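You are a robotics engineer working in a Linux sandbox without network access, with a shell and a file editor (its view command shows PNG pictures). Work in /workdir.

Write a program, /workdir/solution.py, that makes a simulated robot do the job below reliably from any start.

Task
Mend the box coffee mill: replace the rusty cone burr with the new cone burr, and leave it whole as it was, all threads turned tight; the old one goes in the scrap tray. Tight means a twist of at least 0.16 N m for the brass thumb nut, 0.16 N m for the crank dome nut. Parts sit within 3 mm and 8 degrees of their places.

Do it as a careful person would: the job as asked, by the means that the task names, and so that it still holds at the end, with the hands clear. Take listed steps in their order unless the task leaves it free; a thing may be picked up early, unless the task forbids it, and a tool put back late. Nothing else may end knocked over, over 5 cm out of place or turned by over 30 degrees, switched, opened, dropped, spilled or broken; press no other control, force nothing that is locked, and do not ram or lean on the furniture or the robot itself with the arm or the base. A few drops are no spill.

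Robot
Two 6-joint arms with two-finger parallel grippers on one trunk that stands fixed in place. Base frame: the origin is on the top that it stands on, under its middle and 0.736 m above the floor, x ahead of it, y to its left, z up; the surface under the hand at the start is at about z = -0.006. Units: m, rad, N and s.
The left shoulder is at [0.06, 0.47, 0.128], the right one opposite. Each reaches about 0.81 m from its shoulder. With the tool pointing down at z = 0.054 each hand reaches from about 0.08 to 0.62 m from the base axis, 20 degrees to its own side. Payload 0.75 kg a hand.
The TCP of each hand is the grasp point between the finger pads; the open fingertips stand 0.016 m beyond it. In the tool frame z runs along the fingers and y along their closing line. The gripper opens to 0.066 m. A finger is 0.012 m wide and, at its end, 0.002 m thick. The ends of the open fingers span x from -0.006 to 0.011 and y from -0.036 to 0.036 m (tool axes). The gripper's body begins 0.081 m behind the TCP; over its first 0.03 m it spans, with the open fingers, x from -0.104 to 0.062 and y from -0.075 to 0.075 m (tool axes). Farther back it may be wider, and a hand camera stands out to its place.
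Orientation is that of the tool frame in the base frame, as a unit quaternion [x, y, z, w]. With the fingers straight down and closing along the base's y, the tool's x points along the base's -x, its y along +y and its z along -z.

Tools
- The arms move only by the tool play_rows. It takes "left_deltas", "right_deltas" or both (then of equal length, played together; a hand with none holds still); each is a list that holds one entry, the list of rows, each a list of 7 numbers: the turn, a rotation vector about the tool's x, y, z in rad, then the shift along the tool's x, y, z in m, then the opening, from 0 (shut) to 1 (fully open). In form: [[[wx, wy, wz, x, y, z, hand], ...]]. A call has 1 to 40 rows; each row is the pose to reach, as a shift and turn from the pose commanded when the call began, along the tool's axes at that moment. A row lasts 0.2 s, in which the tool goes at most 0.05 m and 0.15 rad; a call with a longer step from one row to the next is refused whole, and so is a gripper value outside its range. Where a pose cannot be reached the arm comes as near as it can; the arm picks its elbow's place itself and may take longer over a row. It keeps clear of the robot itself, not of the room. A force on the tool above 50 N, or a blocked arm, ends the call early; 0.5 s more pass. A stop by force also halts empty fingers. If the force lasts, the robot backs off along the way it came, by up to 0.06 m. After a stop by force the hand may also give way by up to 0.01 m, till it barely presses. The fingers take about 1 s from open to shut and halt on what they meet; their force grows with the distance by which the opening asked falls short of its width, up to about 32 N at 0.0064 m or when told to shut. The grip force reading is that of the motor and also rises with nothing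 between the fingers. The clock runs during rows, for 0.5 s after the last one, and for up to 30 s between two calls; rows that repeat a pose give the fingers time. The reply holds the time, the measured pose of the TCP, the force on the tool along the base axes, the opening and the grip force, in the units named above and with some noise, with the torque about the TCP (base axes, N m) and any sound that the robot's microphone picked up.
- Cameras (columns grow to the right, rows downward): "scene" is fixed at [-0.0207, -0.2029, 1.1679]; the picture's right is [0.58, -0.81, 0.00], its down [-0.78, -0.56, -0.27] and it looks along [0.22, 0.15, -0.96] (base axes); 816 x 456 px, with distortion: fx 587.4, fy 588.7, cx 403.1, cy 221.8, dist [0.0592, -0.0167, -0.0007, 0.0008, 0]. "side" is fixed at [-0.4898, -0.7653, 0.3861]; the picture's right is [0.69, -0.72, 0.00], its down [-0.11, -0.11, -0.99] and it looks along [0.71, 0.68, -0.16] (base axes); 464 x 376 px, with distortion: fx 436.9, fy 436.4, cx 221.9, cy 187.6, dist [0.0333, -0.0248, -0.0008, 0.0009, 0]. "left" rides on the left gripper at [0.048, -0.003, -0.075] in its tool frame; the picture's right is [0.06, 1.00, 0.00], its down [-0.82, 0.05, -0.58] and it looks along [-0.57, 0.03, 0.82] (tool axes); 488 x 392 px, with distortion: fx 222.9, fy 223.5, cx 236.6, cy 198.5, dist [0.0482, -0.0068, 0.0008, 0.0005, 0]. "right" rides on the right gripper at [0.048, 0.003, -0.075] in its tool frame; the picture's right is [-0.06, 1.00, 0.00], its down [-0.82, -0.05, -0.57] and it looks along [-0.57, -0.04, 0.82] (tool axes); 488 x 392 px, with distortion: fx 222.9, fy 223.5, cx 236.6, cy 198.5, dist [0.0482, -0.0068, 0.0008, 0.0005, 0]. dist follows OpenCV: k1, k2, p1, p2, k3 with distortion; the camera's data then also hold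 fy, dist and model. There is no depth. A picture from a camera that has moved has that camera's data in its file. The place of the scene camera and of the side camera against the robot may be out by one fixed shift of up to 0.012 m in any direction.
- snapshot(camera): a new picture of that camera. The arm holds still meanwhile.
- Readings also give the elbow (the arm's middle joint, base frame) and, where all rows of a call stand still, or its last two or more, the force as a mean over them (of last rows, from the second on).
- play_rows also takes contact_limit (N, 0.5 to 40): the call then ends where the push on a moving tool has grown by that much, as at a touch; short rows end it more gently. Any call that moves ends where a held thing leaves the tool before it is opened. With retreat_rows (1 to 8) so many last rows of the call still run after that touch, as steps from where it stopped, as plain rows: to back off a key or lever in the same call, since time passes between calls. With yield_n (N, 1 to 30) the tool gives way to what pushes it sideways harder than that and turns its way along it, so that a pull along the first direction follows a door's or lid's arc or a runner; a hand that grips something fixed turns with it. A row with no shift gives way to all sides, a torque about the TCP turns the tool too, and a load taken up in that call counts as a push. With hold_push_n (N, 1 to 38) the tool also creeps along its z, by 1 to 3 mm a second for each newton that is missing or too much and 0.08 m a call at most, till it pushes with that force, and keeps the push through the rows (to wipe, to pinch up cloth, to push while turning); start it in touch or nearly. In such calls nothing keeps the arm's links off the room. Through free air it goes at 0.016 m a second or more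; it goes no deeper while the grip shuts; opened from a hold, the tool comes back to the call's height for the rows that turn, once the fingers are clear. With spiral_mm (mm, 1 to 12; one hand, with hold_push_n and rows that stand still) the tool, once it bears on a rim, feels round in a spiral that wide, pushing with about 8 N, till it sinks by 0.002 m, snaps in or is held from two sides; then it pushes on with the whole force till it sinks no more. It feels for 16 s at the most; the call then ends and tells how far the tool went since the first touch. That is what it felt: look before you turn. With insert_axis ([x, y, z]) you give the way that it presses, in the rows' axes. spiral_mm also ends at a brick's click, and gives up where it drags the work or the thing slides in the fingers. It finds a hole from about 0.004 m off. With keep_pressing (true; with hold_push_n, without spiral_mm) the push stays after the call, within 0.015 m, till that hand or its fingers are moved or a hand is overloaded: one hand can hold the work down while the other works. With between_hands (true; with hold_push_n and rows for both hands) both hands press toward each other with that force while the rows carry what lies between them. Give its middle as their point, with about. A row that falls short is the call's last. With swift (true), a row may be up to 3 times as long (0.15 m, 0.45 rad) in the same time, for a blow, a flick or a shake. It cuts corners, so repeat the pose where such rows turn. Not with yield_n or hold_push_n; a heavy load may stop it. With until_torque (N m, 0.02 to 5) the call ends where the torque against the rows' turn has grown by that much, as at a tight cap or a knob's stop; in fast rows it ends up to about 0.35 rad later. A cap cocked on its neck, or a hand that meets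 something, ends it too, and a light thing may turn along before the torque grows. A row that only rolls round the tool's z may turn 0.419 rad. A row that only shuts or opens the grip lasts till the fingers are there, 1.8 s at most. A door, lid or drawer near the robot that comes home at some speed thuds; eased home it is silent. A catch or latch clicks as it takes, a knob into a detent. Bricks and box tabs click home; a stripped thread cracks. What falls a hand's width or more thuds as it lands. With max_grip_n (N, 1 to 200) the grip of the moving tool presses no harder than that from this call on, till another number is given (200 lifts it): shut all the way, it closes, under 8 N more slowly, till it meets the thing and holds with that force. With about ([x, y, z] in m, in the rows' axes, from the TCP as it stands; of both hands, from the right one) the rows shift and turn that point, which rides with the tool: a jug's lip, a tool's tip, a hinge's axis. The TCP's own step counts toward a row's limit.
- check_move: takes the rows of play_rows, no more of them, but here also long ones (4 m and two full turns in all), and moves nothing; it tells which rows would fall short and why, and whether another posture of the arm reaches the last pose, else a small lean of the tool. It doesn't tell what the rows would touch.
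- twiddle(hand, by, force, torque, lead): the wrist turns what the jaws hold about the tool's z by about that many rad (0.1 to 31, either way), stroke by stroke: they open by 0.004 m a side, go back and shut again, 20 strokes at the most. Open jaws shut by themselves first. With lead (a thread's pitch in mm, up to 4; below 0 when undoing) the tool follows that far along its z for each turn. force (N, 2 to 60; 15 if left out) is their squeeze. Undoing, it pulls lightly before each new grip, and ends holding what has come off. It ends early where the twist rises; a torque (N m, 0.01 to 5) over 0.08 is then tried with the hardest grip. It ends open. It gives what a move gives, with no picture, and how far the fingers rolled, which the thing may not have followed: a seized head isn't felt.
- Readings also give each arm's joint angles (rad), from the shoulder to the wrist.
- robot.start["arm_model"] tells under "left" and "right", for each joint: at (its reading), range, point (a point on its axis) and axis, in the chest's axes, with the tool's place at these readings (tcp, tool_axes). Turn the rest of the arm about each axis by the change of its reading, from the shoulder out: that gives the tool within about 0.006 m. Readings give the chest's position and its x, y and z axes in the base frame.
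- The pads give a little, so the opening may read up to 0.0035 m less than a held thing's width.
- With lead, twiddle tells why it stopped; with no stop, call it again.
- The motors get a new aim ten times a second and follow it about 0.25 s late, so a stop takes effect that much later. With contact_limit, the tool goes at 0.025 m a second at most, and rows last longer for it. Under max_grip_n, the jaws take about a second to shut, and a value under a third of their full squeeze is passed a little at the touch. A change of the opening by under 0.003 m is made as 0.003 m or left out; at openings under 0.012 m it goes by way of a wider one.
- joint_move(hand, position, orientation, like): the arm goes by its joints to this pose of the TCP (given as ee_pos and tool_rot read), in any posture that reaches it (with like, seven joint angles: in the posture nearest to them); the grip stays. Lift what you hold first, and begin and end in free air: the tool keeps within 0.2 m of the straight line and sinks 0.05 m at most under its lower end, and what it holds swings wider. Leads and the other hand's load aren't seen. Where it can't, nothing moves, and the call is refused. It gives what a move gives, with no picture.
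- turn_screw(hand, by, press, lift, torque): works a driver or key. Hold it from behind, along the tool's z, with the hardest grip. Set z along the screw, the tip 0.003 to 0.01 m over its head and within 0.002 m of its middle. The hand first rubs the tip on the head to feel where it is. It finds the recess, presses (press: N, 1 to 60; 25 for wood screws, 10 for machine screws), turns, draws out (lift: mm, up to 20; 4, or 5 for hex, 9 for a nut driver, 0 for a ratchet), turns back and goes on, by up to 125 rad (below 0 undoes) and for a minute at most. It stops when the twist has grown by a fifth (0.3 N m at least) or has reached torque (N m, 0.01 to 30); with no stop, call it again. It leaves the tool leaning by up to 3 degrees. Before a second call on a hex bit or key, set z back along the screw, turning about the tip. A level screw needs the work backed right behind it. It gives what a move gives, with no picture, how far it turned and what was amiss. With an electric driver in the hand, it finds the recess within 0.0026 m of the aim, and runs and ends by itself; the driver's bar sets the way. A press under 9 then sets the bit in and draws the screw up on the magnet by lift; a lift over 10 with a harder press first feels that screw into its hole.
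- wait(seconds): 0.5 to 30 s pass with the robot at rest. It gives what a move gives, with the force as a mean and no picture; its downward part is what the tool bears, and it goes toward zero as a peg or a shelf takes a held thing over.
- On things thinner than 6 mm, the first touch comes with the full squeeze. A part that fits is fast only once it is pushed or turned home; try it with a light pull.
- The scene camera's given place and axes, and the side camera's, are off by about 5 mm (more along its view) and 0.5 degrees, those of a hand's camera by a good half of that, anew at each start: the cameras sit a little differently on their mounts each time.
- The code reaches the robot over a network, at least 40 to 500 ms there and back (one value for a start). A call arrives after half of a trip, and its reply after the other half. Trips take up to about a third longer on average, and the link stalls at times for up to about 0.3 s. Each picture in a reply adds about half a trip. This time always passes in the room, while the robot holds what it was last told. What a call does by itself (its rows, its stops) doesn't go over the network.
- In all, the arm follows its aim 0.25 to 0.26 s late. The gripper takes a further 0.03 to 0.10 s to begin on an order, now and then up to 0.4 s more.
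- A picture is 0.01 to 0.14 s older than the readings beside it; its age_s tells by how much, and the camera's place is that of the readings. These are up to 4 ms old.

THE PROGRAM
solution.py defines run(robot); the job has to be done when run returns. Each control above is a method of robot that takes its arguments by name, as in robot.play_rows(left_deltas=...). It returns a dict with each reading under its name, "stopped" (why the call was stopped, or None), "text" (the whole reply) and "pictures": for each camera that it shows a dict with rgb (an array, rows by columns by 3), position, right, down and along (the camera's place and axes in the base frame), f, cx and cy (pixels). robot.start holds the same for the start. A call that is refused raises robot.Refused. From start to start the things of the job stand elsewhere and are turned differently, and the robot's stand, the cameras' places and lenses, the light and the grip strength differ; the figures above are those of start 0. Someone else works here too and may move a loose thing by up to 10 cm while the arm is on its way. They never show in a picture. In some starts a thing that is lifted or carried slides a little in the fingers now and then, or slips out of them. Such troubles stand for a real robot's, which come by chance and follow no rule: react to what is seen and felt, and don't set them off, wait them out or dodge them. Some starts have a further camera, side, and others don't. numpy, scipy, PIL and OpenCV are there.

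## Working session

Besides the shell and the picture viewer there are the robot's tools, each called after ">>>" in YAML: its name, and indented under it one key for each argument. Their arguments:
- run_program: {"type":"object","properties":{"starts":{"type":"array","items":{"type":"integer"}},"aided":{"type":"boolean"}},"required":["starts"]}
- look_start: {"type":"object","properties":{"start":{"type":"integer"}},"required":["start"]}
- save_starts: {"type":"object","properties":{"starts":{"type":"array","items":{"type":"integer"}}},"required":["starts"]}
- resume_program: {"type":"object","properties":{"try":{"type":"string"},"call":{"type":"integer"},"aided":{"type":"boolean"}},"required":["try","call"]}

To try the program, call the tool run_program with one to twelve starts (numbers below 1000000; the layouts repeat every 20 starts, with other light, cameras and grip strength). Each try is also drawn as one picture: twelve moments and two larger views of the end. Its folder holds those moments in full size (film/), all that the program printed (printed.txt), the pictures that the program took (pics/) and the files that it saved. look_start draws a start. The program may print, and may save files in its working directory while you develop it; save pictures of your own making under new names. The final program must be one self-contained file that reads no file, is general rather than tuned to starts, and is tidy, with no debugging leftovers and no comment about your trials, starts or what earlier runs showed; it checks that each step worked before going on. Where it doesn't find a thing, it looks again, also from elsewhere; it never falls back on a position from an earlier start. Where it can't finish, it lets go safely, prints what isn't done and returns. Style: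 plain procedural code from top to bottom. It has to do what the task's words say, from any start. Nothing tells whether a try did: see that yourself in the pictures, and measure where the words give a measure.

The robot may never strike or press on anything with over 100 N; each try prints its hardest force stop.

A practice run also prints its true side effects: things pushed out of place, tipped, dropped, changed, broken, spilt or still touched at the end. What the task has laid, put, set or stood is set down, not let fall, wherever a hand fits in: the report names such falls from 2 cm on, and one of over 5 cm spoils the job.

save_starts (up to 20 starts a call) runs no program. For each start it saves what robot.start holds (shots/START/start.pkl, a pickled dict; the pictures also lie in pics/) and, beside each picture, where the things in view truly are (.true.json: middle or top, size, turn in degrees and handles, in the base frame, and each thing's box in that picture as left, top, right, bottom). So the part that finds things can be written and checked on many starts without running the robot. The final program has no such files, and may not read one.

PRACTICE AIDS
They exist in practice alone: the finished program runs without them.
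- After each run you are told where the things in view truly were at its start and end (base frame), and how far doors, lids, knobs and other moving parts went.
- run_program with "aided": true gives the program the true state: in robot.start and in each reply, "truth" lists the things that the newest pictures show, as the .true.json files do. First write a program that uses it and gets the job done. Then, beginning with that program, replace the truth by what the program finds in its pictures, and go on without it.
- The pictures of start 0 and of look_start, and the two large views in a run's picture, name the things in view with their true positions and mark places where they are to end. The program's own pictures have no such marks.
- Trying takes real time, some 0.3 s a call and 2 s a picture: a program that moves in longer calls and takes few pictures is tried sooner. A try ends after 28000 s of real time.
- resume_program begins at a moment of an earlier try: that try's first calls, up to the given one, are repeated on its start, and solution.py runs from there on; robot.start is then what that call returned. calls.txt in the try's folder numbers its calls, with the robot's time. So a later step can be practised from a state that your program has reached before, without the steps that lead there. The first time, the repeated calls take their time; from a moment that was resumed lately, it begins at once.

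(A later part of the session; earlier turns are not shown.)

```bash
cd /workdir && ls && wc -l src/*.py dev/hooks.py && cat build.sh && cat src/00_head.py src/10_pose.py src/20_model.py
```

```text
__pycache__
build.sh
dev
pics
runs
shots
solution.py
src
start0
tmp
   27 src/00_head.py
   69 src/10_pose.py
   92 src/20_model.py
  232 src/30_fit.py
  257 src/40_state.py
  139 src/50_move.py
  110 src/60_find.py
  131 src/70_plan.py
  303 src/80_work.py
   11 src/90_run.py
   81 dev/hooks.py
 1452 total
#!/bin/bash
# build.sh final | dev [experiment file]
cd /workdir
if [ "$1" = final ]; then cat src/*.py | grep -v '#DEV' > solution.py
else cat src/*.py $2 dev/hooks.py > solution.py; fi
python3 -m py_compile solution.py && wc -l solution.py
"""Replace the rusty cone burr of a box coffee mill.

The mill is taken apart from the top down, its parts are stood on free spots of
the table, the burrs are swapped, and the mill is built up again.

The arms' readings are a few millimetres and degrees out, so all aiming is done
by sight: the outlines of simple solid models are fitted to the pictures, and
one Kalman filter keeps the poses of the parts, the size of the mill and the
errors of the arms and cameras.
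"""
from types import SimpleNamespace

import cv2
import numpy as np
from scipy.spatial.transform import Rotation

MM = 0.001
DEG = np.pi / 180
HANDS = ("left", "right")
FULL_OPENING = 0.066
TIP = 0.016  # the fingertips stand this far beyond the TCP


class Trouble(Exception):
    """A step did not work out."""


# ---------------------------------------------------------------- poses

def pose(place=(0, 0, 0), turn=(0, 0, 0)):
    T = np.eye(4)
    T[:3, :3] = cv2.Rodrigues(np.array(turn, float))[0]
    T[:3, 3] = place
    return T


def upright(place, yaw=0.0):
    return pose(place, (0, 0, yaw))


def raised(T, height):
    return pose((0, 0, height)) @ T


def inv(T):
    out = np.eye(4)
    out[:3, :3] = T[:3, :3].T
    out[:3, 3] = -T[:3, :3].T @ T[:3, 3]
    return out


def twist(T):
    """A pose as six numbers: rotation vector, then shift."""
    return np.r_[Rotation.from_matrix(T[:3, :3]).as_rotvec(), T[:3, 3]]


def untwist(six):
    return pose(six[3:], six[:3])


def apply(T, points):
    return np.asarray(points) @ T[:3, :3].T + T[:3, 3]


def adjoint(T):
    """Carries a small twist from the frame T into the frame that T is given in."""
    R = T[:3, :3]
    return np.block([[R, np.zeros((3, 3))], [np.cross(T[:3, 3], R.T).T, R]])


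def from_axes(axes, place):
    return pose(place, Rotation.from_matrix(np.array(axes).T).as_rotvec())


def wrap(angle):
    return (angle + np.pi) % (2 * np.pi) - np.pi


def yaw_of(T):
    return np.arctan2(T[1, 0], T[0, 0])


def tilt_of(T):
    return np.arccos(np.clip(T[2, 2], -1, 1))


def pointing_down(place, heading, ahead=0.0, aside=0.0):
    """A tool pose whose camera faces the heading; the fingers lean ahead and to the left."""
    lean = pose(turn=(0, -ahead, 0)) @ pose(turn=(aside, 0, 0))
    return upright(place, heading) @ lean @ np.diag([-1.0, 1, -1, 1])


def heading_of(tool):
    return np.arctan2(-tool[0, 1], tool[1, 1])


# ---------------------------------------------------------------- shapes
# In millimetres, for a mill 150 mm wide; the true size is measured. A part's
# frame lies on its bore at its lowest point.

ROOM, WOOD, RED, BRASS, IRON, STEEL, BEECH, RUST, BLUE, MIRROR = range(10)

# Mean and spread of (red - green, green - blue, log brightness) for each stuff.
TONES = np.array([
    [[-.03, -.03, 5.9], [.06, .06, .6]],
    [[.10, .02, 5.2], [.06, .05, .6]],
    [[.36, -.01, 5.1], [.14, .05, .6]],
    [[.09, .25, 5.7], [.07, .10, .6]],
    [[.00, -.02, 4.9], [.04, .04, .6]],
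    [[-.01, -.03, 5.7], [.06, .06, .7]],
    [[.09, .08, 6.0], [.05, .05, .5]],
    [[.17, .06, 5.1], [.08, .06, .6]],
    [[-.12, -.16, 5.3], [.06, .07, .6]],
    [[.03, .02, 5.5], [.15, .15, 1.]]])


def lathe(stuff, profile, at=(0, 0)):
    """An upright solid of revolution from (radius, height) pairs."""
    profile = np.array(profile, float)
    radius, heights = profile[:, 0].max(), profile[:, 1]
    return dict(stuff=stuff, profile=profile, frame=pose((*at, 0)),
                low=np.array([-radius, -radius, heights.min() - 0.01]),
                high=np.array([radius, radius, heights.max() + 0.01]))


def block(stuff, low, high, rounding=0.0):
    return dict(stuff=stuff, frame=np.eye(4), rounding=rounding,
                low=np.array(low, float), high=np.array(high, float))


STUD = 75 / 2 ** 0.5
CONE = [(0, 0), (15.4, 0), (15, 7), (11, 20), (11, 30), (10.4, 31), (0, 31)]
THUMB_NUT = [lathe(MIRROR, [(0, 0), (6.5, 0), (6.5, 4.7), (12.55, 4.7), (12.55, 13)]),
             lathe(BRASS, [(12.55, 13), (11.6, 14), (3.3, 14), (3.3, 0)])]
SHAPES = {
    "mill": [block(WOOD, (-75, -75, 78), (75, 75, 92), 5),
             block(WOOD, (-75, -75, 0), (75, 75, 14), 5),
             block(WOOD, (-62, -62, 10), (62, 62, 82), 1),
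             lathe(IRON, [(33.2, 92), (33.2, 96), (0, 96)]),
             block(STEEL, (-6, -6, 96), (6, 6, 165)),
             block(STEEL, (-4, -4, 165), (4, 4, 176)),
             lathe(STEEL, [(2.9, 176), (2.9, 188.2), (0, 188.2)]),
             lathe(STEEL, [(2.9, 92), (2.9, 133.7), (0, 133.7)], (STUD, -STUD)),
             lathe(STEEL, [(2.9, 92), (2.9, 133.7), (0, 133.7)], (-STUD, STUD))],
    "rusty burr": [lathe(RUST, CONE)],
    "new burr": [lathe(MIRROR, CONE)],
    "ring burr": [lathe(STEEL, [(17, 0), (26, 0), (25.6, 22), (11.8, 22), (17, 0.1)])],
    "hopper": [lathe(RED, [(16, 26), (24.2, 26), (24.2, 31.7), (20.8, 31.7), (33.8, 47.5), (39, 65.7),
                           (35.8, 65.7), (31, 47.5), (16.4, 31)]),
               block(RED, (22, -8, 26), (75, 8, 29.5)),
               block(RED, (-75, -8, 26), (-22, 8, 29.5)),
               lathe(RED, [(0, 0.4), (9.4, 0.4), (9.4, 30), (0, 30)], (75, 0)),
               lathe(RED, [(0, 0.4), (9.4, 0.4), (9.4, 30), (0, 30)], (-75, 0))],
    "near thumb nut": THUMB_NUT,
    "far thumb nut": THUMB_NUT,
    "crank": [lathe(IRON, [(0, 0), (11, 0), (11, 12), (0, 12)]),
              block(IRON, (8, -6, 0), (97, 6, 7.5)),
              lathe(BEECH, [(5.5, 7.5), (12.4, 27.7), (10, 35), (5, 39), (0, 39)], (90, 0))],
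    "dome nut": [lathe(MIRROR, [(0, 0), (8.3, 0), (8.3, 3.5), (12.65, 3.5), (12.65, 12), (5.5, 18.5), (0, 18.5)])],
    "tray": [block(BLUE, (-53, -42, 0), (53, 42, 3.5)),
             *[block(BLUE, (x - 1.7, -42, 0), (x + 1.7, 42, 27)) for x in (-54.5, 54.5)],
             *[block(BLUE, (-53, y - 1.7, 0), (53, y + 1.7, 27)) for y in (-43.3, 43.3)]],
}

# Where each part belongs, in the mill's frame (the drawer faces its -x).
SEATS = {
    "rusty burr": upright((0, 0, 0.096)),
    "new burr": upright((0, 0, 0.096)),
    "ring burr": upright((0, 0, 0.096)),
    "hopper": upright((0, 0, 0.092), -45 * DEG),
    "near thumb nut": upright((-STUD * MM, STUD * MM, 0.122)),
    "far thumb nut": upright((STUD * MM, -STUD * MM, 0.122)),
    "crank": upright((0, 0, 0.166), np.pi),
    "dome nut": upright((0, 0, 0.178)),
}

# A finger's outline as its camera sees it (tool axes; y from the pad), from
# the outer knuckle over the tip to the root of the pad.
FINGER = np.array([(24, 70, -42), (23, 27, -40), (19, 25, -37), (8.42, 1.38, 16), (8.2, 0.1, 16),
                   (-1.3, -0.1, 16), (-21.63, 5.59, -40), (-32.5, 8.6, -70)]) * MM

# Balls that cover the fingers, the rail, the cameras and the wrist: centre in
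# tool axes, radius, and the side whose finger carries the ball.
HAND_BALLS = np.array([(3, 2, 10, 5, 1), (3, -2, 10, 5, -1), (1, 7, -14, 10, 1), (1, -7, -14, 10, -1),
                       (0, 15, -42, 20, 1), (0, -15, -42, 20, -1), (0, 48, -100, 34, 0), (0, -48, -100, 34, 0),
                       (-76, 0, -108, 34, 0), (45, 0, -90, 22, 0), (0, 0, -150, 42, 0)]) * (MM, MM, MM, MM, 1)
```

```bash
cd /workdir && cat src/30_fit.py src/40_state.py
```

```text
# ---------------------------------------------------------------- fitting outlines to a picture

def to_pixels(pic, xy):
    k1, k2, p1, p2, k3 = pic.get("dist", np.zeros(5))
    x, y = xy[..., 0], xy[..., 1]
    r2 = np.minimum(x * x + y * y, 3.0)
    gain = 1 + r2 * (k1 + r2 * (k2 + r2 * k3))
    u = x * gain + 2 * p1 * x * y + p2 * (r2 + 2 * x * x)
    v = y * gain + 2 * p2 * x * y + p1 * (r2 + 2 * y * y)
    return np.stack([pic["f"] * u + pic["cx"], pic.get("fy", pic["f"]) * v + pic["cy"]], -1)


def project(pic, points):
    """Pixels of points given in the camera's frame."""
    return to_pixels(pic, points[..., :2] / np.maximum(points[..., 2:], 1e-3))


def placed(shape, T, scale):
    """Each solid of a shape with its maps to and from the frame that T is given in."""
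    maps = [T @ np.diag([scale * MM] * 3 + [1]) @ solid["frame"] for solid in shape]
    return [(solid, out, np.linalg.inv(out)) for solid, out in zip(shape, maps)]


def hit_lathe(profile, eye, rays):
    (r0, z0), (r1, z1) = profile[:-1].T, profile[1:].T
    flat = z1 == z0
    flare = np.where(flat, 0, (r1 - r0) / (z1 - z0))
    r_eye, dz = r0 + flare * (eye[2] - z0), rays[:, 2:]
    a = (rays[:, :2] ** 2).sum(1)[:, None] - (flare * dz) ** 2
    b = (rays[:, :2] @ eye[:2])[:, None] - r_eye * flare * dz
    root = np.sqrt(b * b - a * (eye[:2] @ eye[:2] - r_eye ** 2))
    t = (z0 - eye[2]) / dz
    r = np.hypot(eye[0] + t * rays[:, :1], eye[1] + t * rays[:, 1:2])
    depth = np.where(flat & ((r - r0) * (r - r1) <= 0) & (t > 0), t, np.inf)
    for t in ((-b - root) / a, (-b + root) / a):
        z = eye[2] + t * dz
        depth = np.minimum(depth, np.where(~flat & ((z - z0) * (z - z1) <= 0) & (t > 0), t, np.inf))
    return depth.min(1)


def hit_block(solid, eye, rays, depth):
    rounding = solid["rounding"]
    if not rounding:
        return depth
    for _ in range(12):
        at = eye + depth[:, None] * rays
        core = np.clip(at, solid["low"] + rounding, solid["high"] - rounding)
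        gap = np.linalg.norm(at - core, axis=1) - rounding
        depth = depth + gap / np.linalg.norm(rays, axis=1)
    return np.where(gap < 0.1, depth, np.inf)


def cast(solids, xy):
    """Depth and stuff of what each of the camera's rays meets first."""
    view = np.c_[xy, np.ones(len(xy))]
    depth, stuff = np.full(len(xy), 9.0), np.full(len(xy), ROOM)
    with np.errstate(all="ignore"):
        for solid, _, back in solids:
            eye, rays = back[:3, 3], view @ back[:3, :3].T
            a, b = (solid["low"] - eye) / rays, (solid["high"] - eye) / rays
            enter, leave = np.minimum(a, b).max(1), np.maximum(a, b).min(1)
            some = np.flatnonzero((enter < leave) & (leave > 0) & (enter < depth))
            if not len(some):
                continue
            if "profile" in solid:
                t = hit_lathe(solid["profile"], eye, rays[some])
            else:
                t = hit_block(solid, eye, rays[some], enter[some])
            nearer = t < depth[some]
            depth[some[nearer]], stuff[some[nearer]] = t[nearer], solid["stuff"]
    return depth, stuff


def along_line(a, b, step):
    """Rows of (point, tangent) along a straight edge."""
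    length = np.linalg.norm(b - a)
    count = int(length / step + 0.5)
    share = (np.arange(count) + 0.5) / max(count, 1)
    return np.c_[a + np.outer(share, b - a), np.tile((b - a) / length, (count, 1))]


def lathe_outline(profile, eye, step):
    rows = []
    for r, z in profile[profile[:, 0] > 0]:
        angle = np.linspace(0, 2 * np.pi, int(2 * np.pi * r / step) + 3, endpoint=False)
        c, s = np.cos(angle), np.sin(angle)
        rows.append(np.c_[r * c, r * s, z + 0 * c, -s, c, 0 * c])
    for (r0, z0), (r1, z1) in zip(profile[:-1], profile[1:]):
        if z1 > z0:
            graze = (r0 + (r1 - r0) / (z1 - z0) * (eye[2] - z0)) / max(np.hypot(*eye[:2]), 1e-6)
            for side in (1, -1) if abs(graze) < 1 else ():
                angle = np.arctan2(eye[1], eye[0]) + side * np.arccos(graze)
                c, s = np.cos(angle), np.sin(angle)
                rows.append(along_line(np.array([r0 * c, r0 * s, z0]), np.array([r1 * c, r1 * s, z1]), step))
    return np.vstack(rows)


def block_outline(solid, eye, step):
    rows, rounding = [np.zeros((0, 6))], solid["rounding"]
    ends = np.array([solid["low"] + rounding, solid["high"] - rounding])
    for i, j, k in ((0, 1, 2), (1, 2, 0), (2, 0, 1)):
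        for side_j, side_k in ((0, 0), (0, 1), (1, 0), (1, 1)):
            edge = ends.copy()
            edge[:, j], edge[:, k] = ends[side_j, j], ends[side_k, k]
            if rounding:
                sight = eye - edge[0]
                normal = np.array([-sight[k], sight[j]]) / np.hypot(sight[j], sight[k])
                normal *= np.sign(normal[0] * (side_j - 0.5))
                if normal[1] * (side_k - 0.5) <= 0:
                    continue
                edge[:, [j, k]] += rounding * normal
            rows.append(along_line(edge[0], edge[1], step))
    return np.vstack(rows)


def visible_edges(pic, solids, others):
    """Points on the edges that should show, their normals in the picture and the stuff on either side."""
    points, tangents = [], []
    for solid, out, back in solids:
        eye = back[:3, 3]
        step = pic["spacing"] * np.linalg.norm(eye - (solid["low"] + solid["high"]) / 2) / pic["f"]
        rows = lathe_outline(solid["profile"], eye, step) if "profile" in solid else block_outline(solid, eye, step)
        points.append(apply(out, rows[:, :3]))
        tangents.append(rows[:, 3:] @ out[:3, :3].T)
    points, tangents = np.vstack(points), np.vstack(tangents)
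    uv = np.round(project(pic, points)).astype(int)
    shown = (points[:, 2] > 0.02) & (uv > 2).all(1) & (uv < np.array(pic["hidden"].shape[::-1]) - 3).all(1)
    shown[shown] = pic["hidden"][uv[shown, 1], uv[shown, 0]] == 0
    points, normals = points[shown], normals_in_picture(points[shown], tangents[shown])
    beside = points[:, :2] / points[:, 2:] + np.array([-2.2, -0.4, 0.4, 2.2])[:, None, None] * normals / pic["f"]
    depth, stuff = (x.reshape(4, -1) for x in cast(solids + others, beside.reshape(-1, 2)))
    behind = depth[1:3] / points[:, 2] - 1
    shown = (behind.max(0) > -0.008) & (np.abs(behind).min(0) < 0.048)
    shown &= (stuff[0] == stuff[1]) & (stuff[2] == stuff[3])
    weight = np.where(stuff[1] != stuff[2], 1.0, np.where(np.abs(behind[0] - behind[1]) > 0.03, 0.5, 0.35))
    return dict(points=points[shown], normals=normals[shown], sides=stuff[1:3, shown], weight=weight[shown])


def normals_in_picture(points, tangents):
    run = tangents[:, :2] - points[:, :2] / points[:, 2:] * tangents[:, 2:]
    return np.c_[run[:, 1], -run[:, 0]] / (np.linalg.norm(run, axis=1)[:, None] + 1e-12)


def tones(rgb):
    total = np.maximum(rgb.sum(-1), 0) + 24
    return np.stack([(rgb[..., 0] - rgb[..., 1]) / total, (rgb[..., 1] - rgb[..., 2]) / total, np.log(total)], -1)


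def likeness(tone, stuff):
    """How well tones (0 to 1) suit a stuff."""
    misfit = (((tone - TONES[stuff, 0]) / TONES[stuff, 1]) ** 2).sum(-1)
    return np.exp(-0.5 * np.maximum(misfit - 3, 0))


def probe(pic, edges, reach):
    """Offsets (pixels) and strengths of the steps in colour across each edge, in half-pixel columns."""
    points, normals, (minus, plus) = edges["points"], edges["normals"], edges["sides"][:, :, None]
    offsets = np.arange(-2 * reach - 4, 2 * reach + 5) * 0.5
    colour = 0
    for aside in (-1.2, 1.2, 0):
        shift = offsets[None, :, None] * normals[:, None] + aside * (normals[:, ::-1] * (-1, 1))[:, None]
        uv = to_pixels(pic, (points[:, :2] / points[:, 2:])[:, None] + shift / pic["f"]).astype(np.float32)
        colour = colour + cv2.remap(pic["soft"], uv, None, cv2.INTER_CUBIC, borderMode=cv2.BORDER_REPLICATE) / 3
    free = cv2.remap(pic["hidden"], uv, None, cv2.INTER_NEAREST, borderValue=1)[:, 4:-4] == 0
    tone = tones(colour)
    suits = free * likeness(tone[:, :-8], minus) * likeness(tone[:, 8:], plus)
    change = TONES[plus, 0] - TONES[minus, 0]
    way = change / (TONES[plus, 1] ** 2 + TONES[minus, 1] ** 2)
    due, got = (way * change).sum(2), (way * (tone[:, 8:] - tone[:, :-8])).sum(2)
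    suits *= np.where(due > 1, np.clip(got / (0.4 * due + 1e-9), 0, 1), 1)
    steepness = np.linalg.norm(colour[:, 5:-3] - colour[:, 3:-5], axis=2)
    a, b, c = steepness[:, :-2], steepness[:, 1:-1], steepness[:, 2:]
    peak = (b > a) & (b >= c)
    above_grain = np.maximum(b - 1.5, 0)
    return (offsets[5:-5] + peak * 0.25 * (a - c) / np.minimum(a - 2 * b + c, -1e-6),
            peak * suits[:, 1:-1] * above_grain / (above_grain + 4))


def search(strength, weight, slopes, spread, prior, so_far, blur):
    """A coarse random search for the small twist that puts most edges on steps in colour."""
    rng = np.random.default_rng(0)
    some = rng.permutation(len(slopes))[:350]
    strength, weight, slopes = strength[some].astype(np.float32), weight[some], slopes[some]
    best = np.zeros((1, 6))
    while True:
        table = cv2.GaussianBlur(strength, (int(blur * 6) * 2 + 1, 1), 2 * blur) * 5 * blur
        table = np.minimum(table, 0.8) * weight[:, None] / weight.sum()
        table[:, [0, -1]] = 0
        tries = np.repeat(best, 1500 // len(best), 0)
        tries = np.vstack([best, tries + rng.multivariate_normal(np.zeros(6), spread, len(tries))])
        columns = np.clip(np.round(2 * tries @ slopes.T).astype(int) + table.shape[1] // 2, 0, table.shape[1] - 1)
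        merit = table[np.arange(len(table)), columns].sum(1)
        merit -= 0.003 * ((tries + so_far) @ prior * (tries + so_far)).sum(1)
        best = tries[np.argsort(-merit)[:30]]
        if blur <= 1.2:
            return best[0]
        spread, blur = 0.5 * np.cov(best.T) + 0.03 * spread, max(0.6 * blur, 1.2)


def fit(pic, edges_at, guess, spread):
    """Fits a body's pose in the camera's frame. Gives the twist from the guess, its
    information matrix and the share of the outline that was found."""
    prior, T, reach = np.linalg.inv(spread), guess, None
    for turn in range(4):
        edges = edges_at(T)
        points, normals, weight = edges["points"], edges["normals"], edges["weight"]
        if weight.sum() < 8:
            return np.zeros(6), np.zeros((6, 6)), 0.0
        pull = np.c_[normals, -(normals * points[:, :2]).sum(1) / points[:, 2]] * pic["f"] / points[:, 2:] @ T[:3, :3]
        slopes = np.c_[np.cross(apply(inv(T), points), pull), pull]
        last = reach == 4
        if reach is None:
            reach = int(np.clip(3 * np.percentile(np.sqrt((slopes @ spread * slopes).sum(1)), 90), 4, 60))
        else:
            reach = max(4, reach // 4)
        offsets, strength = probe(pic, edges, reach)
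        so_far, step = twist(inv(guess) @ T), np.zeros(6)
        if reach > 4:
            step = search(strength, weight, slopes, spread * 0.06 ** turn, prior, so_far, reach / 5)
        for slack in (2, 1.5, 1, 0.8, 0.7, 0.7):
            misses = offsets - (slopes @ step)[:, None]
            chosen = np.arange(len(points)), (strength * np.exp(-0.5 * (misses / (1.5 * slack)) ** 2)).argmax(1)
            found = weight * strength[chosen] * np.exp(-0.5 * (misses[chosen] / slack) ** 2)
            info = slopes.T @ (slopes * found[:, None])
            step = step + np.linalg.solve(info + prior, slopes.T @ (found * misses[chosen]) - prior @ (so_far + step))
        T = T @ untwist(step)
        if last:
            break
    pic.setdefault("marks", []).append((apply(T @ inv(T @ inv(untwist(step))), points), found / weight))  #DEV
    return twist(inv(guess) @ T), info, found.sum() / weight.sum()


# ---------------------------------------------------------------- the arms' geometry

STRAIGHTEST_ELBOW = 0.5


def make_arm(start, hand):
    model, chest = start["arm_model"][hand], np.round(start["chest position"], 3)
    used = [i for i, axis in enumerate(model["axis"]) if np.linalg.norm(axis) > 0.5]
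    arm = SimpleNamespace(used=used, opening=1.0, strain=np.zeros(6), holds=None)
    arm.zero, arm.range = np.array(model["at"])[used], np.array(model["range"])[used]
    arm.points, arm.axes = np.array(model["point"])[used] + chest, np.array(model["axis"])[used]
    arm.axes /= np.linalg.norm(arm.axes, axis=1)[:, None]
    arm.home = from_axes(model["tool_axes"], model["tcp"] + chest)
    arm.q, arm.width = arm.zero.copy(), start[hand + "_gripper_width"]
    arm.wrist = apply(inv(arm.home), arm.points[4])
    stretched = forward(arm, np.array([0, 0, STRAIGHTEST_ELBOW, 0, 0, 0]))[2]
    arm.span = np.linalg.norm(stretched[4] - stretched[1])
    return arm


def forward(arm, q):
    """The tool's pose, its Jacobian (tool axes) and the joints' places."""
    T, axes, points = np.eye(4), [], []
    for axis, point, angle in zip(arm.axes, arm.points, q - arm.zero):
        axes.append(T[:3, :3] @ axis)
        points.append(apply(T, point))
        joint = pose(turn=axis * angle)
        joint[:3, 3] = point - joint[:3, :3] @ point
        T = T @ joint
    T, axes, points = T @ arm.home, np.array(axes), np.array(points)
    return T, np.c_[axes @ T[:3, :3], np.cross(axes, T[:3, 3] - points) @ T[:3, :3]].T, points


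def inverse(arm, T, q):
    """Joint angles near q for a tool pose, and whether the arm can take them."""
    for _ in range(20):
        now, slopes, _ = forward(arm, q)
        miss = twist(inv(now) @ T)
        if np.abs(miss).max() < 1e-5:
            break
        step = np.linalg.solve(slopes.T @ slopes + 1e-6 * np.eye(6), slopes.T @ miss)
        q = q + step * min(1, 0.5 / np.abs(step).max())
    inside = (q > arm.range[:, 0] + (0.1, 0.05, 0.25, 0.1, 0.05, 0.1)) & (q < arm.range[:, 1] - (0.1, 0.05, 0.1, 0.1, 0.02, 0.1))
    return q, np.abs(miss).max() < 1e-4 and inside.all()


def camera_pose(pic):
    return from_axes([pic["right"], pic["down"], pic["along"]], pic["position"])


# ---------------------------------------------------------------- what is known, and how well

def make_world(robot):
    """Every frame has a parent, a pose in that parent and six rows of the covariance."""
    w = SimpleNamespace(robot=robot, parent={}, local={}, seated=set(SEATS) - {"new burr"}, scale=1.0)
    w.arms = {hand: make_arm(robot.start, hand) for hand in HANDS}
    w.errors = {hand + kind: np.zeros(6) for hand in HANDS for kind in (" joints", " slack")}
    names = ["scale", "table", "scene camera", "left camera", "right camera", *SHAPES, *w.errors]
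    w.rows = {name: slice(6 * i, 6 * i + 6) for i, name in enumerate(names)}
    w.cov = np.zeros((6 * len(names),) * 2)
    loosen(w, "scale", [0.04, 0, 0, 0, 0, 0])
    attach(w, "table", None, pose((0, 0, -0.004)), doubt(0, 0, 0, 5))
    for part in w.seated:
        w.parent[part], w.local[part] = "mill", SEATS[part]
    attach(w, "scene camera", None, camera_pose(robot.start["pictures"]["scene"]), doubt(0.5, 0.5, 7, 10))
    for hand, arm in w.arms.items():
        loosen(w, hand + " joints", np.array([1.5, 0.7, 0.7, 3, 2, 3]) * DEG)
        seen_from = camera_pose(robot.start["pictures"][hand])
        arm.mount = inv(arm.home) @ seen_from
        attach(w, hand + " camera", hand, seen_from, doubt(0.3, 0.3, 3, 3))
    return w


def imagined(w):
    """A copy to try a guess on."""
    return SimpleNamespace(**dict(vars(w), parent=dict(w.parent), local=dict(w.local), seated=set(w.seated),
                                  errors=dict(w.errors), cov=w.cov.copy()))


def doubt(tilt, yaw, across, height):
    """Standard deviations of a pose, from degrees and millimetres."""
    return np.array([tilt * DEG, tilt * DEG, yaw * DEG, across * MM, across * MM, height * MM])


def loosen(w, name, sigmas):
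    w.cov[w.rows[name], w.rows[name]] += np.diag(np.square(sigmas))


def forget(w, name):
    w.cov[w.rows[name], :] = w.cov[:, w.rows[name]] = 0


def attach(w, name, parent, T, sigmas):
    """From now on the frame rides with the parent; T is its pose in the base frame."""
    local = inv(where(w, parent)) @ T
    if parent == "mill":
        local[:3, 3] /= w.scale
    w.parent[name], w.local[name] = parent, local
    w.seated.discard(name)
    forget(w, name)
    loosen(w, name, sigmas)


def true_joints(w, hand):
    return w.arms[hand].q + w.errors[hand + " joints"] + w.errors[hand + " slack"]


def sized(w, T):
    return pose(T[:3, 3] * (w.scale - 1)) @ T


def where(w, name):
    """The best guess of a frame's true pose in the base frame."""
    if name is None:
        return np.eye(4)
    if name in HANDS:
        return forward(w.arms[name], true_joints(w, name))[0]
    parent = w.parent[name]
    return where(w, parent) @ (sized(w, w.local[name]) if parent == "mill" else w.local[name])


def seat_of(w, part):
    return where(w, "mill") @ sized(w, SEATS[part])


def mark_seated(w, part):
    attach(w, part, "mill", seat_of(w, part), np.zeros(6))
    w.seated.add(part)


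def sensitivity(w, name, camera):
    """How the pose of a frame, seen from a camera, changes with each row of the state."""
    slopes, back = np.zeros((6, len(w.cov))), inv(where(w, name))
    for frame, sign in ((name, 1), (camera, -1)):
        while frame is not None:
            carry = sign * adjoint(back @ where(w, frame))
            if frame in HANDS:
                carry = carry @ forward(w.arms[frame], true_joints(w, frame))[1]
                slopes[:, w.rows[frame + " joints"]] += carry
                slopes[:, w.rows[frame + " slack"]] += carry
                break
            slopes[:, w.rows[frame]] += carry
            frame = w.parent[frame]
    if name not in HANDS:
        origin = where(w, "mill" if w.parent[name] == "mill" else name)[:3, 3]
        slopes[3:, w.rows["scale"].start] = back[:3, :3] @ (where(w, camera)[:3, 3] - origin)
    return slopes


def learn(w, slopes, spread, step, info):
    """The Kalman update for one fitted pose."""
    gain = w.cov @ slopes.T
    change = gain @ np.linalg.solve(spread, step)
    w.cov -= gain @ info @ np.linalg.inv(np.eye(6) + spread @ info) @ gain.T
    w.cov = (w.cov + w.cov.T) / 2
    w.scale *= 1 + change[w.rows["scale"].start]
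    for name in w.local:
        w.local[name] = w.local[name] @ untwist(change[w.rows[name]])
    for name in w.errors:
        w.errors[name] = w.errors[name] + change[w.rows[name]]


# ---------------------------------------------------------------- looking

def finger_outlines(w, hand):
    return [(FINGER + (0, w.arms[hand].width / 2, 0)) * (1, side, 1) for side in (-1, 1)]


def hand_balls(tool, opening):
    """Balls (centre, radius) that stand for the gripper."""
    centres = HAND_BALLS[:, :3] + np.outer(HAND_BALLS[:, 4], (0, opening / 2, 0))
    return np.c_[apply(tool, centres), HAND_BALLS[:, 3]]


def prepare(w, camera, pic):
    pic = dict(pic, camera=camera + " camera", hidden=np.zeros(pic["rgb"].shape[:2], np.uint8))
    pic["soft"] = cv2.GaussianBlur(pic["rgb"].astype(np.float32), (0, 0), 0.7)
    pic["spacing"] = 3.0 if camera in HANDS else 1.5
    if camera in HANDS:
        arm = w.arms[camera]
        arm.q = inverse(arm, camera_pose(pic) @ inv(arm.mount), arm.q)[0]
        for outline in finger_outlines(w, camera):
            uv = project(pic, apply(inv(w.local[pic["camera"]]), outline))
            uv = np.vstack([uv, (uv[-1, 0], 2000), (uv[0, 0], 2000)])
            cv2.fillPoly(pic["hidden"], [np.round(uv).astype(np.int32)], 1)
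        pic["hidden"] = cv2.dilate(pic["hidden"], np.ones((7, 7), np.uint8))
    else:
        for hand, arm in w.arms.items():
            tool, _, joints = forward(arm, true_joints(w, hand))
            balls = np.vstack([np.c_[np.linspace(a, b, 9), [0.06] * 9] for a, b in zip(joints, joints[1:])]
                              + [hand_balls(tool, arm.width) + (0, 0, 0, 0.012)])
            centres = apply(inv(where(w, pic["camera"])), balls[:, :3])
            for (u, v), radius in zip(project(pic, centres), pic["f"] * balls[:, 3] / centres[:, 2]):
                cv2.circle(pic["hidden"], (int(u), int(v)), int(radius), 1, -1)
    return pic


def snapshot(w, camera):
    return prepare(w, camera, w.robot.snapshot(camera=camera)["pictures"][camera])


def match(w, pic, name):
    """Fits one body (the mill with all that is seated on it) without believing it yet."""
    to_camera = inv(where(w, pic["camera"]))
    group = [name] + (sorted(w.seated) if name == "mill" else [])
    members = [(SHAPES[part], inv(where(w, name)) @ where(w, part)) for part in group]
    others = [solid for part in SHAPES if part in w.parent and part not in group
              for solid in placed(SHAPES[part], to_camera @ where(w, part), w.scale)]

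    def edges_at(T):
        return visible_edges(pic, [s for shape, at in members for s in placed(shape, T @ at, w.scale)], others)

    slopes = sensitivity(w, name, pic["camera"])
    spread = slopes @ w.cov @ slopes.T + np.diag(doubt(0.15, 0.1, 0.15, 0.25) ** 2)
    step, info, share = fit(pic, edges_at, to_camera @ where(w, name), spread)
    return SimpleNamespace(update=(slopes, spread, step, info), share=share)


def track(w, pic, name, creep, jump, least=0.3):
    """Measures a body that has most likely stayed within creep, but may have jumped."""
    fits = []
    for sigmas in (creep, jump):
        guess = imagined(w)
        loosen(guess, name, sigmas)
        fits.append(match(guess, pic, name))
    jumped = fits[1].share > fits[0].share + 0.08
    found = fits[int(jumped)]
    if found.share >= least:
        loosen(w, name, jump if jumped else creep)
        learn(w, *found.update)
    _tracked(w, pic, name, fits, jumped, found.share >= least)  #DEV
    return found.share >= least


def calibrate_camera(w, hand):
    """Finds how the hand's camera sits from the outlines of its fingers."""
    pic = snapshot(w, hand)
    pic["hidden"][:] = 0
    rows = []
    for side, outline in zip((1, -1), finger_outlines(w, hand)):
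        for i in (2, 4, 5):
            rows.append(along_line(outline[i], outline[i + 1], 1.2 * MM)[1:-1] * (1, 1, 1, side, side, side))
    rows = np.vstack(rows)

    def edges_at(T):
        points = apply(T, rows[:, :3])
        return dict(points=points, normals=normals_in_picture(points, rows[:, 3:] @ T[:3, :3].T),
                    sides=np.repeat([[IRON], [ROOM]], len(rows), 1), weight=np.ones(len(rows)))

    slopes = sensitivity(w, hand, pic["camera"])
    spread = slopes @ w.cov @ slopes.T + np.diag(doubt(0.1, 0.1, 0.15, 0.15) ** 2)
    step, info, share = fit(pic, edges_at, inv(w.local[pic["camera"]]), spread)
    if share > 0.4:
        learn(w, slopes, spread, step, info)
    return share > 0.4
```

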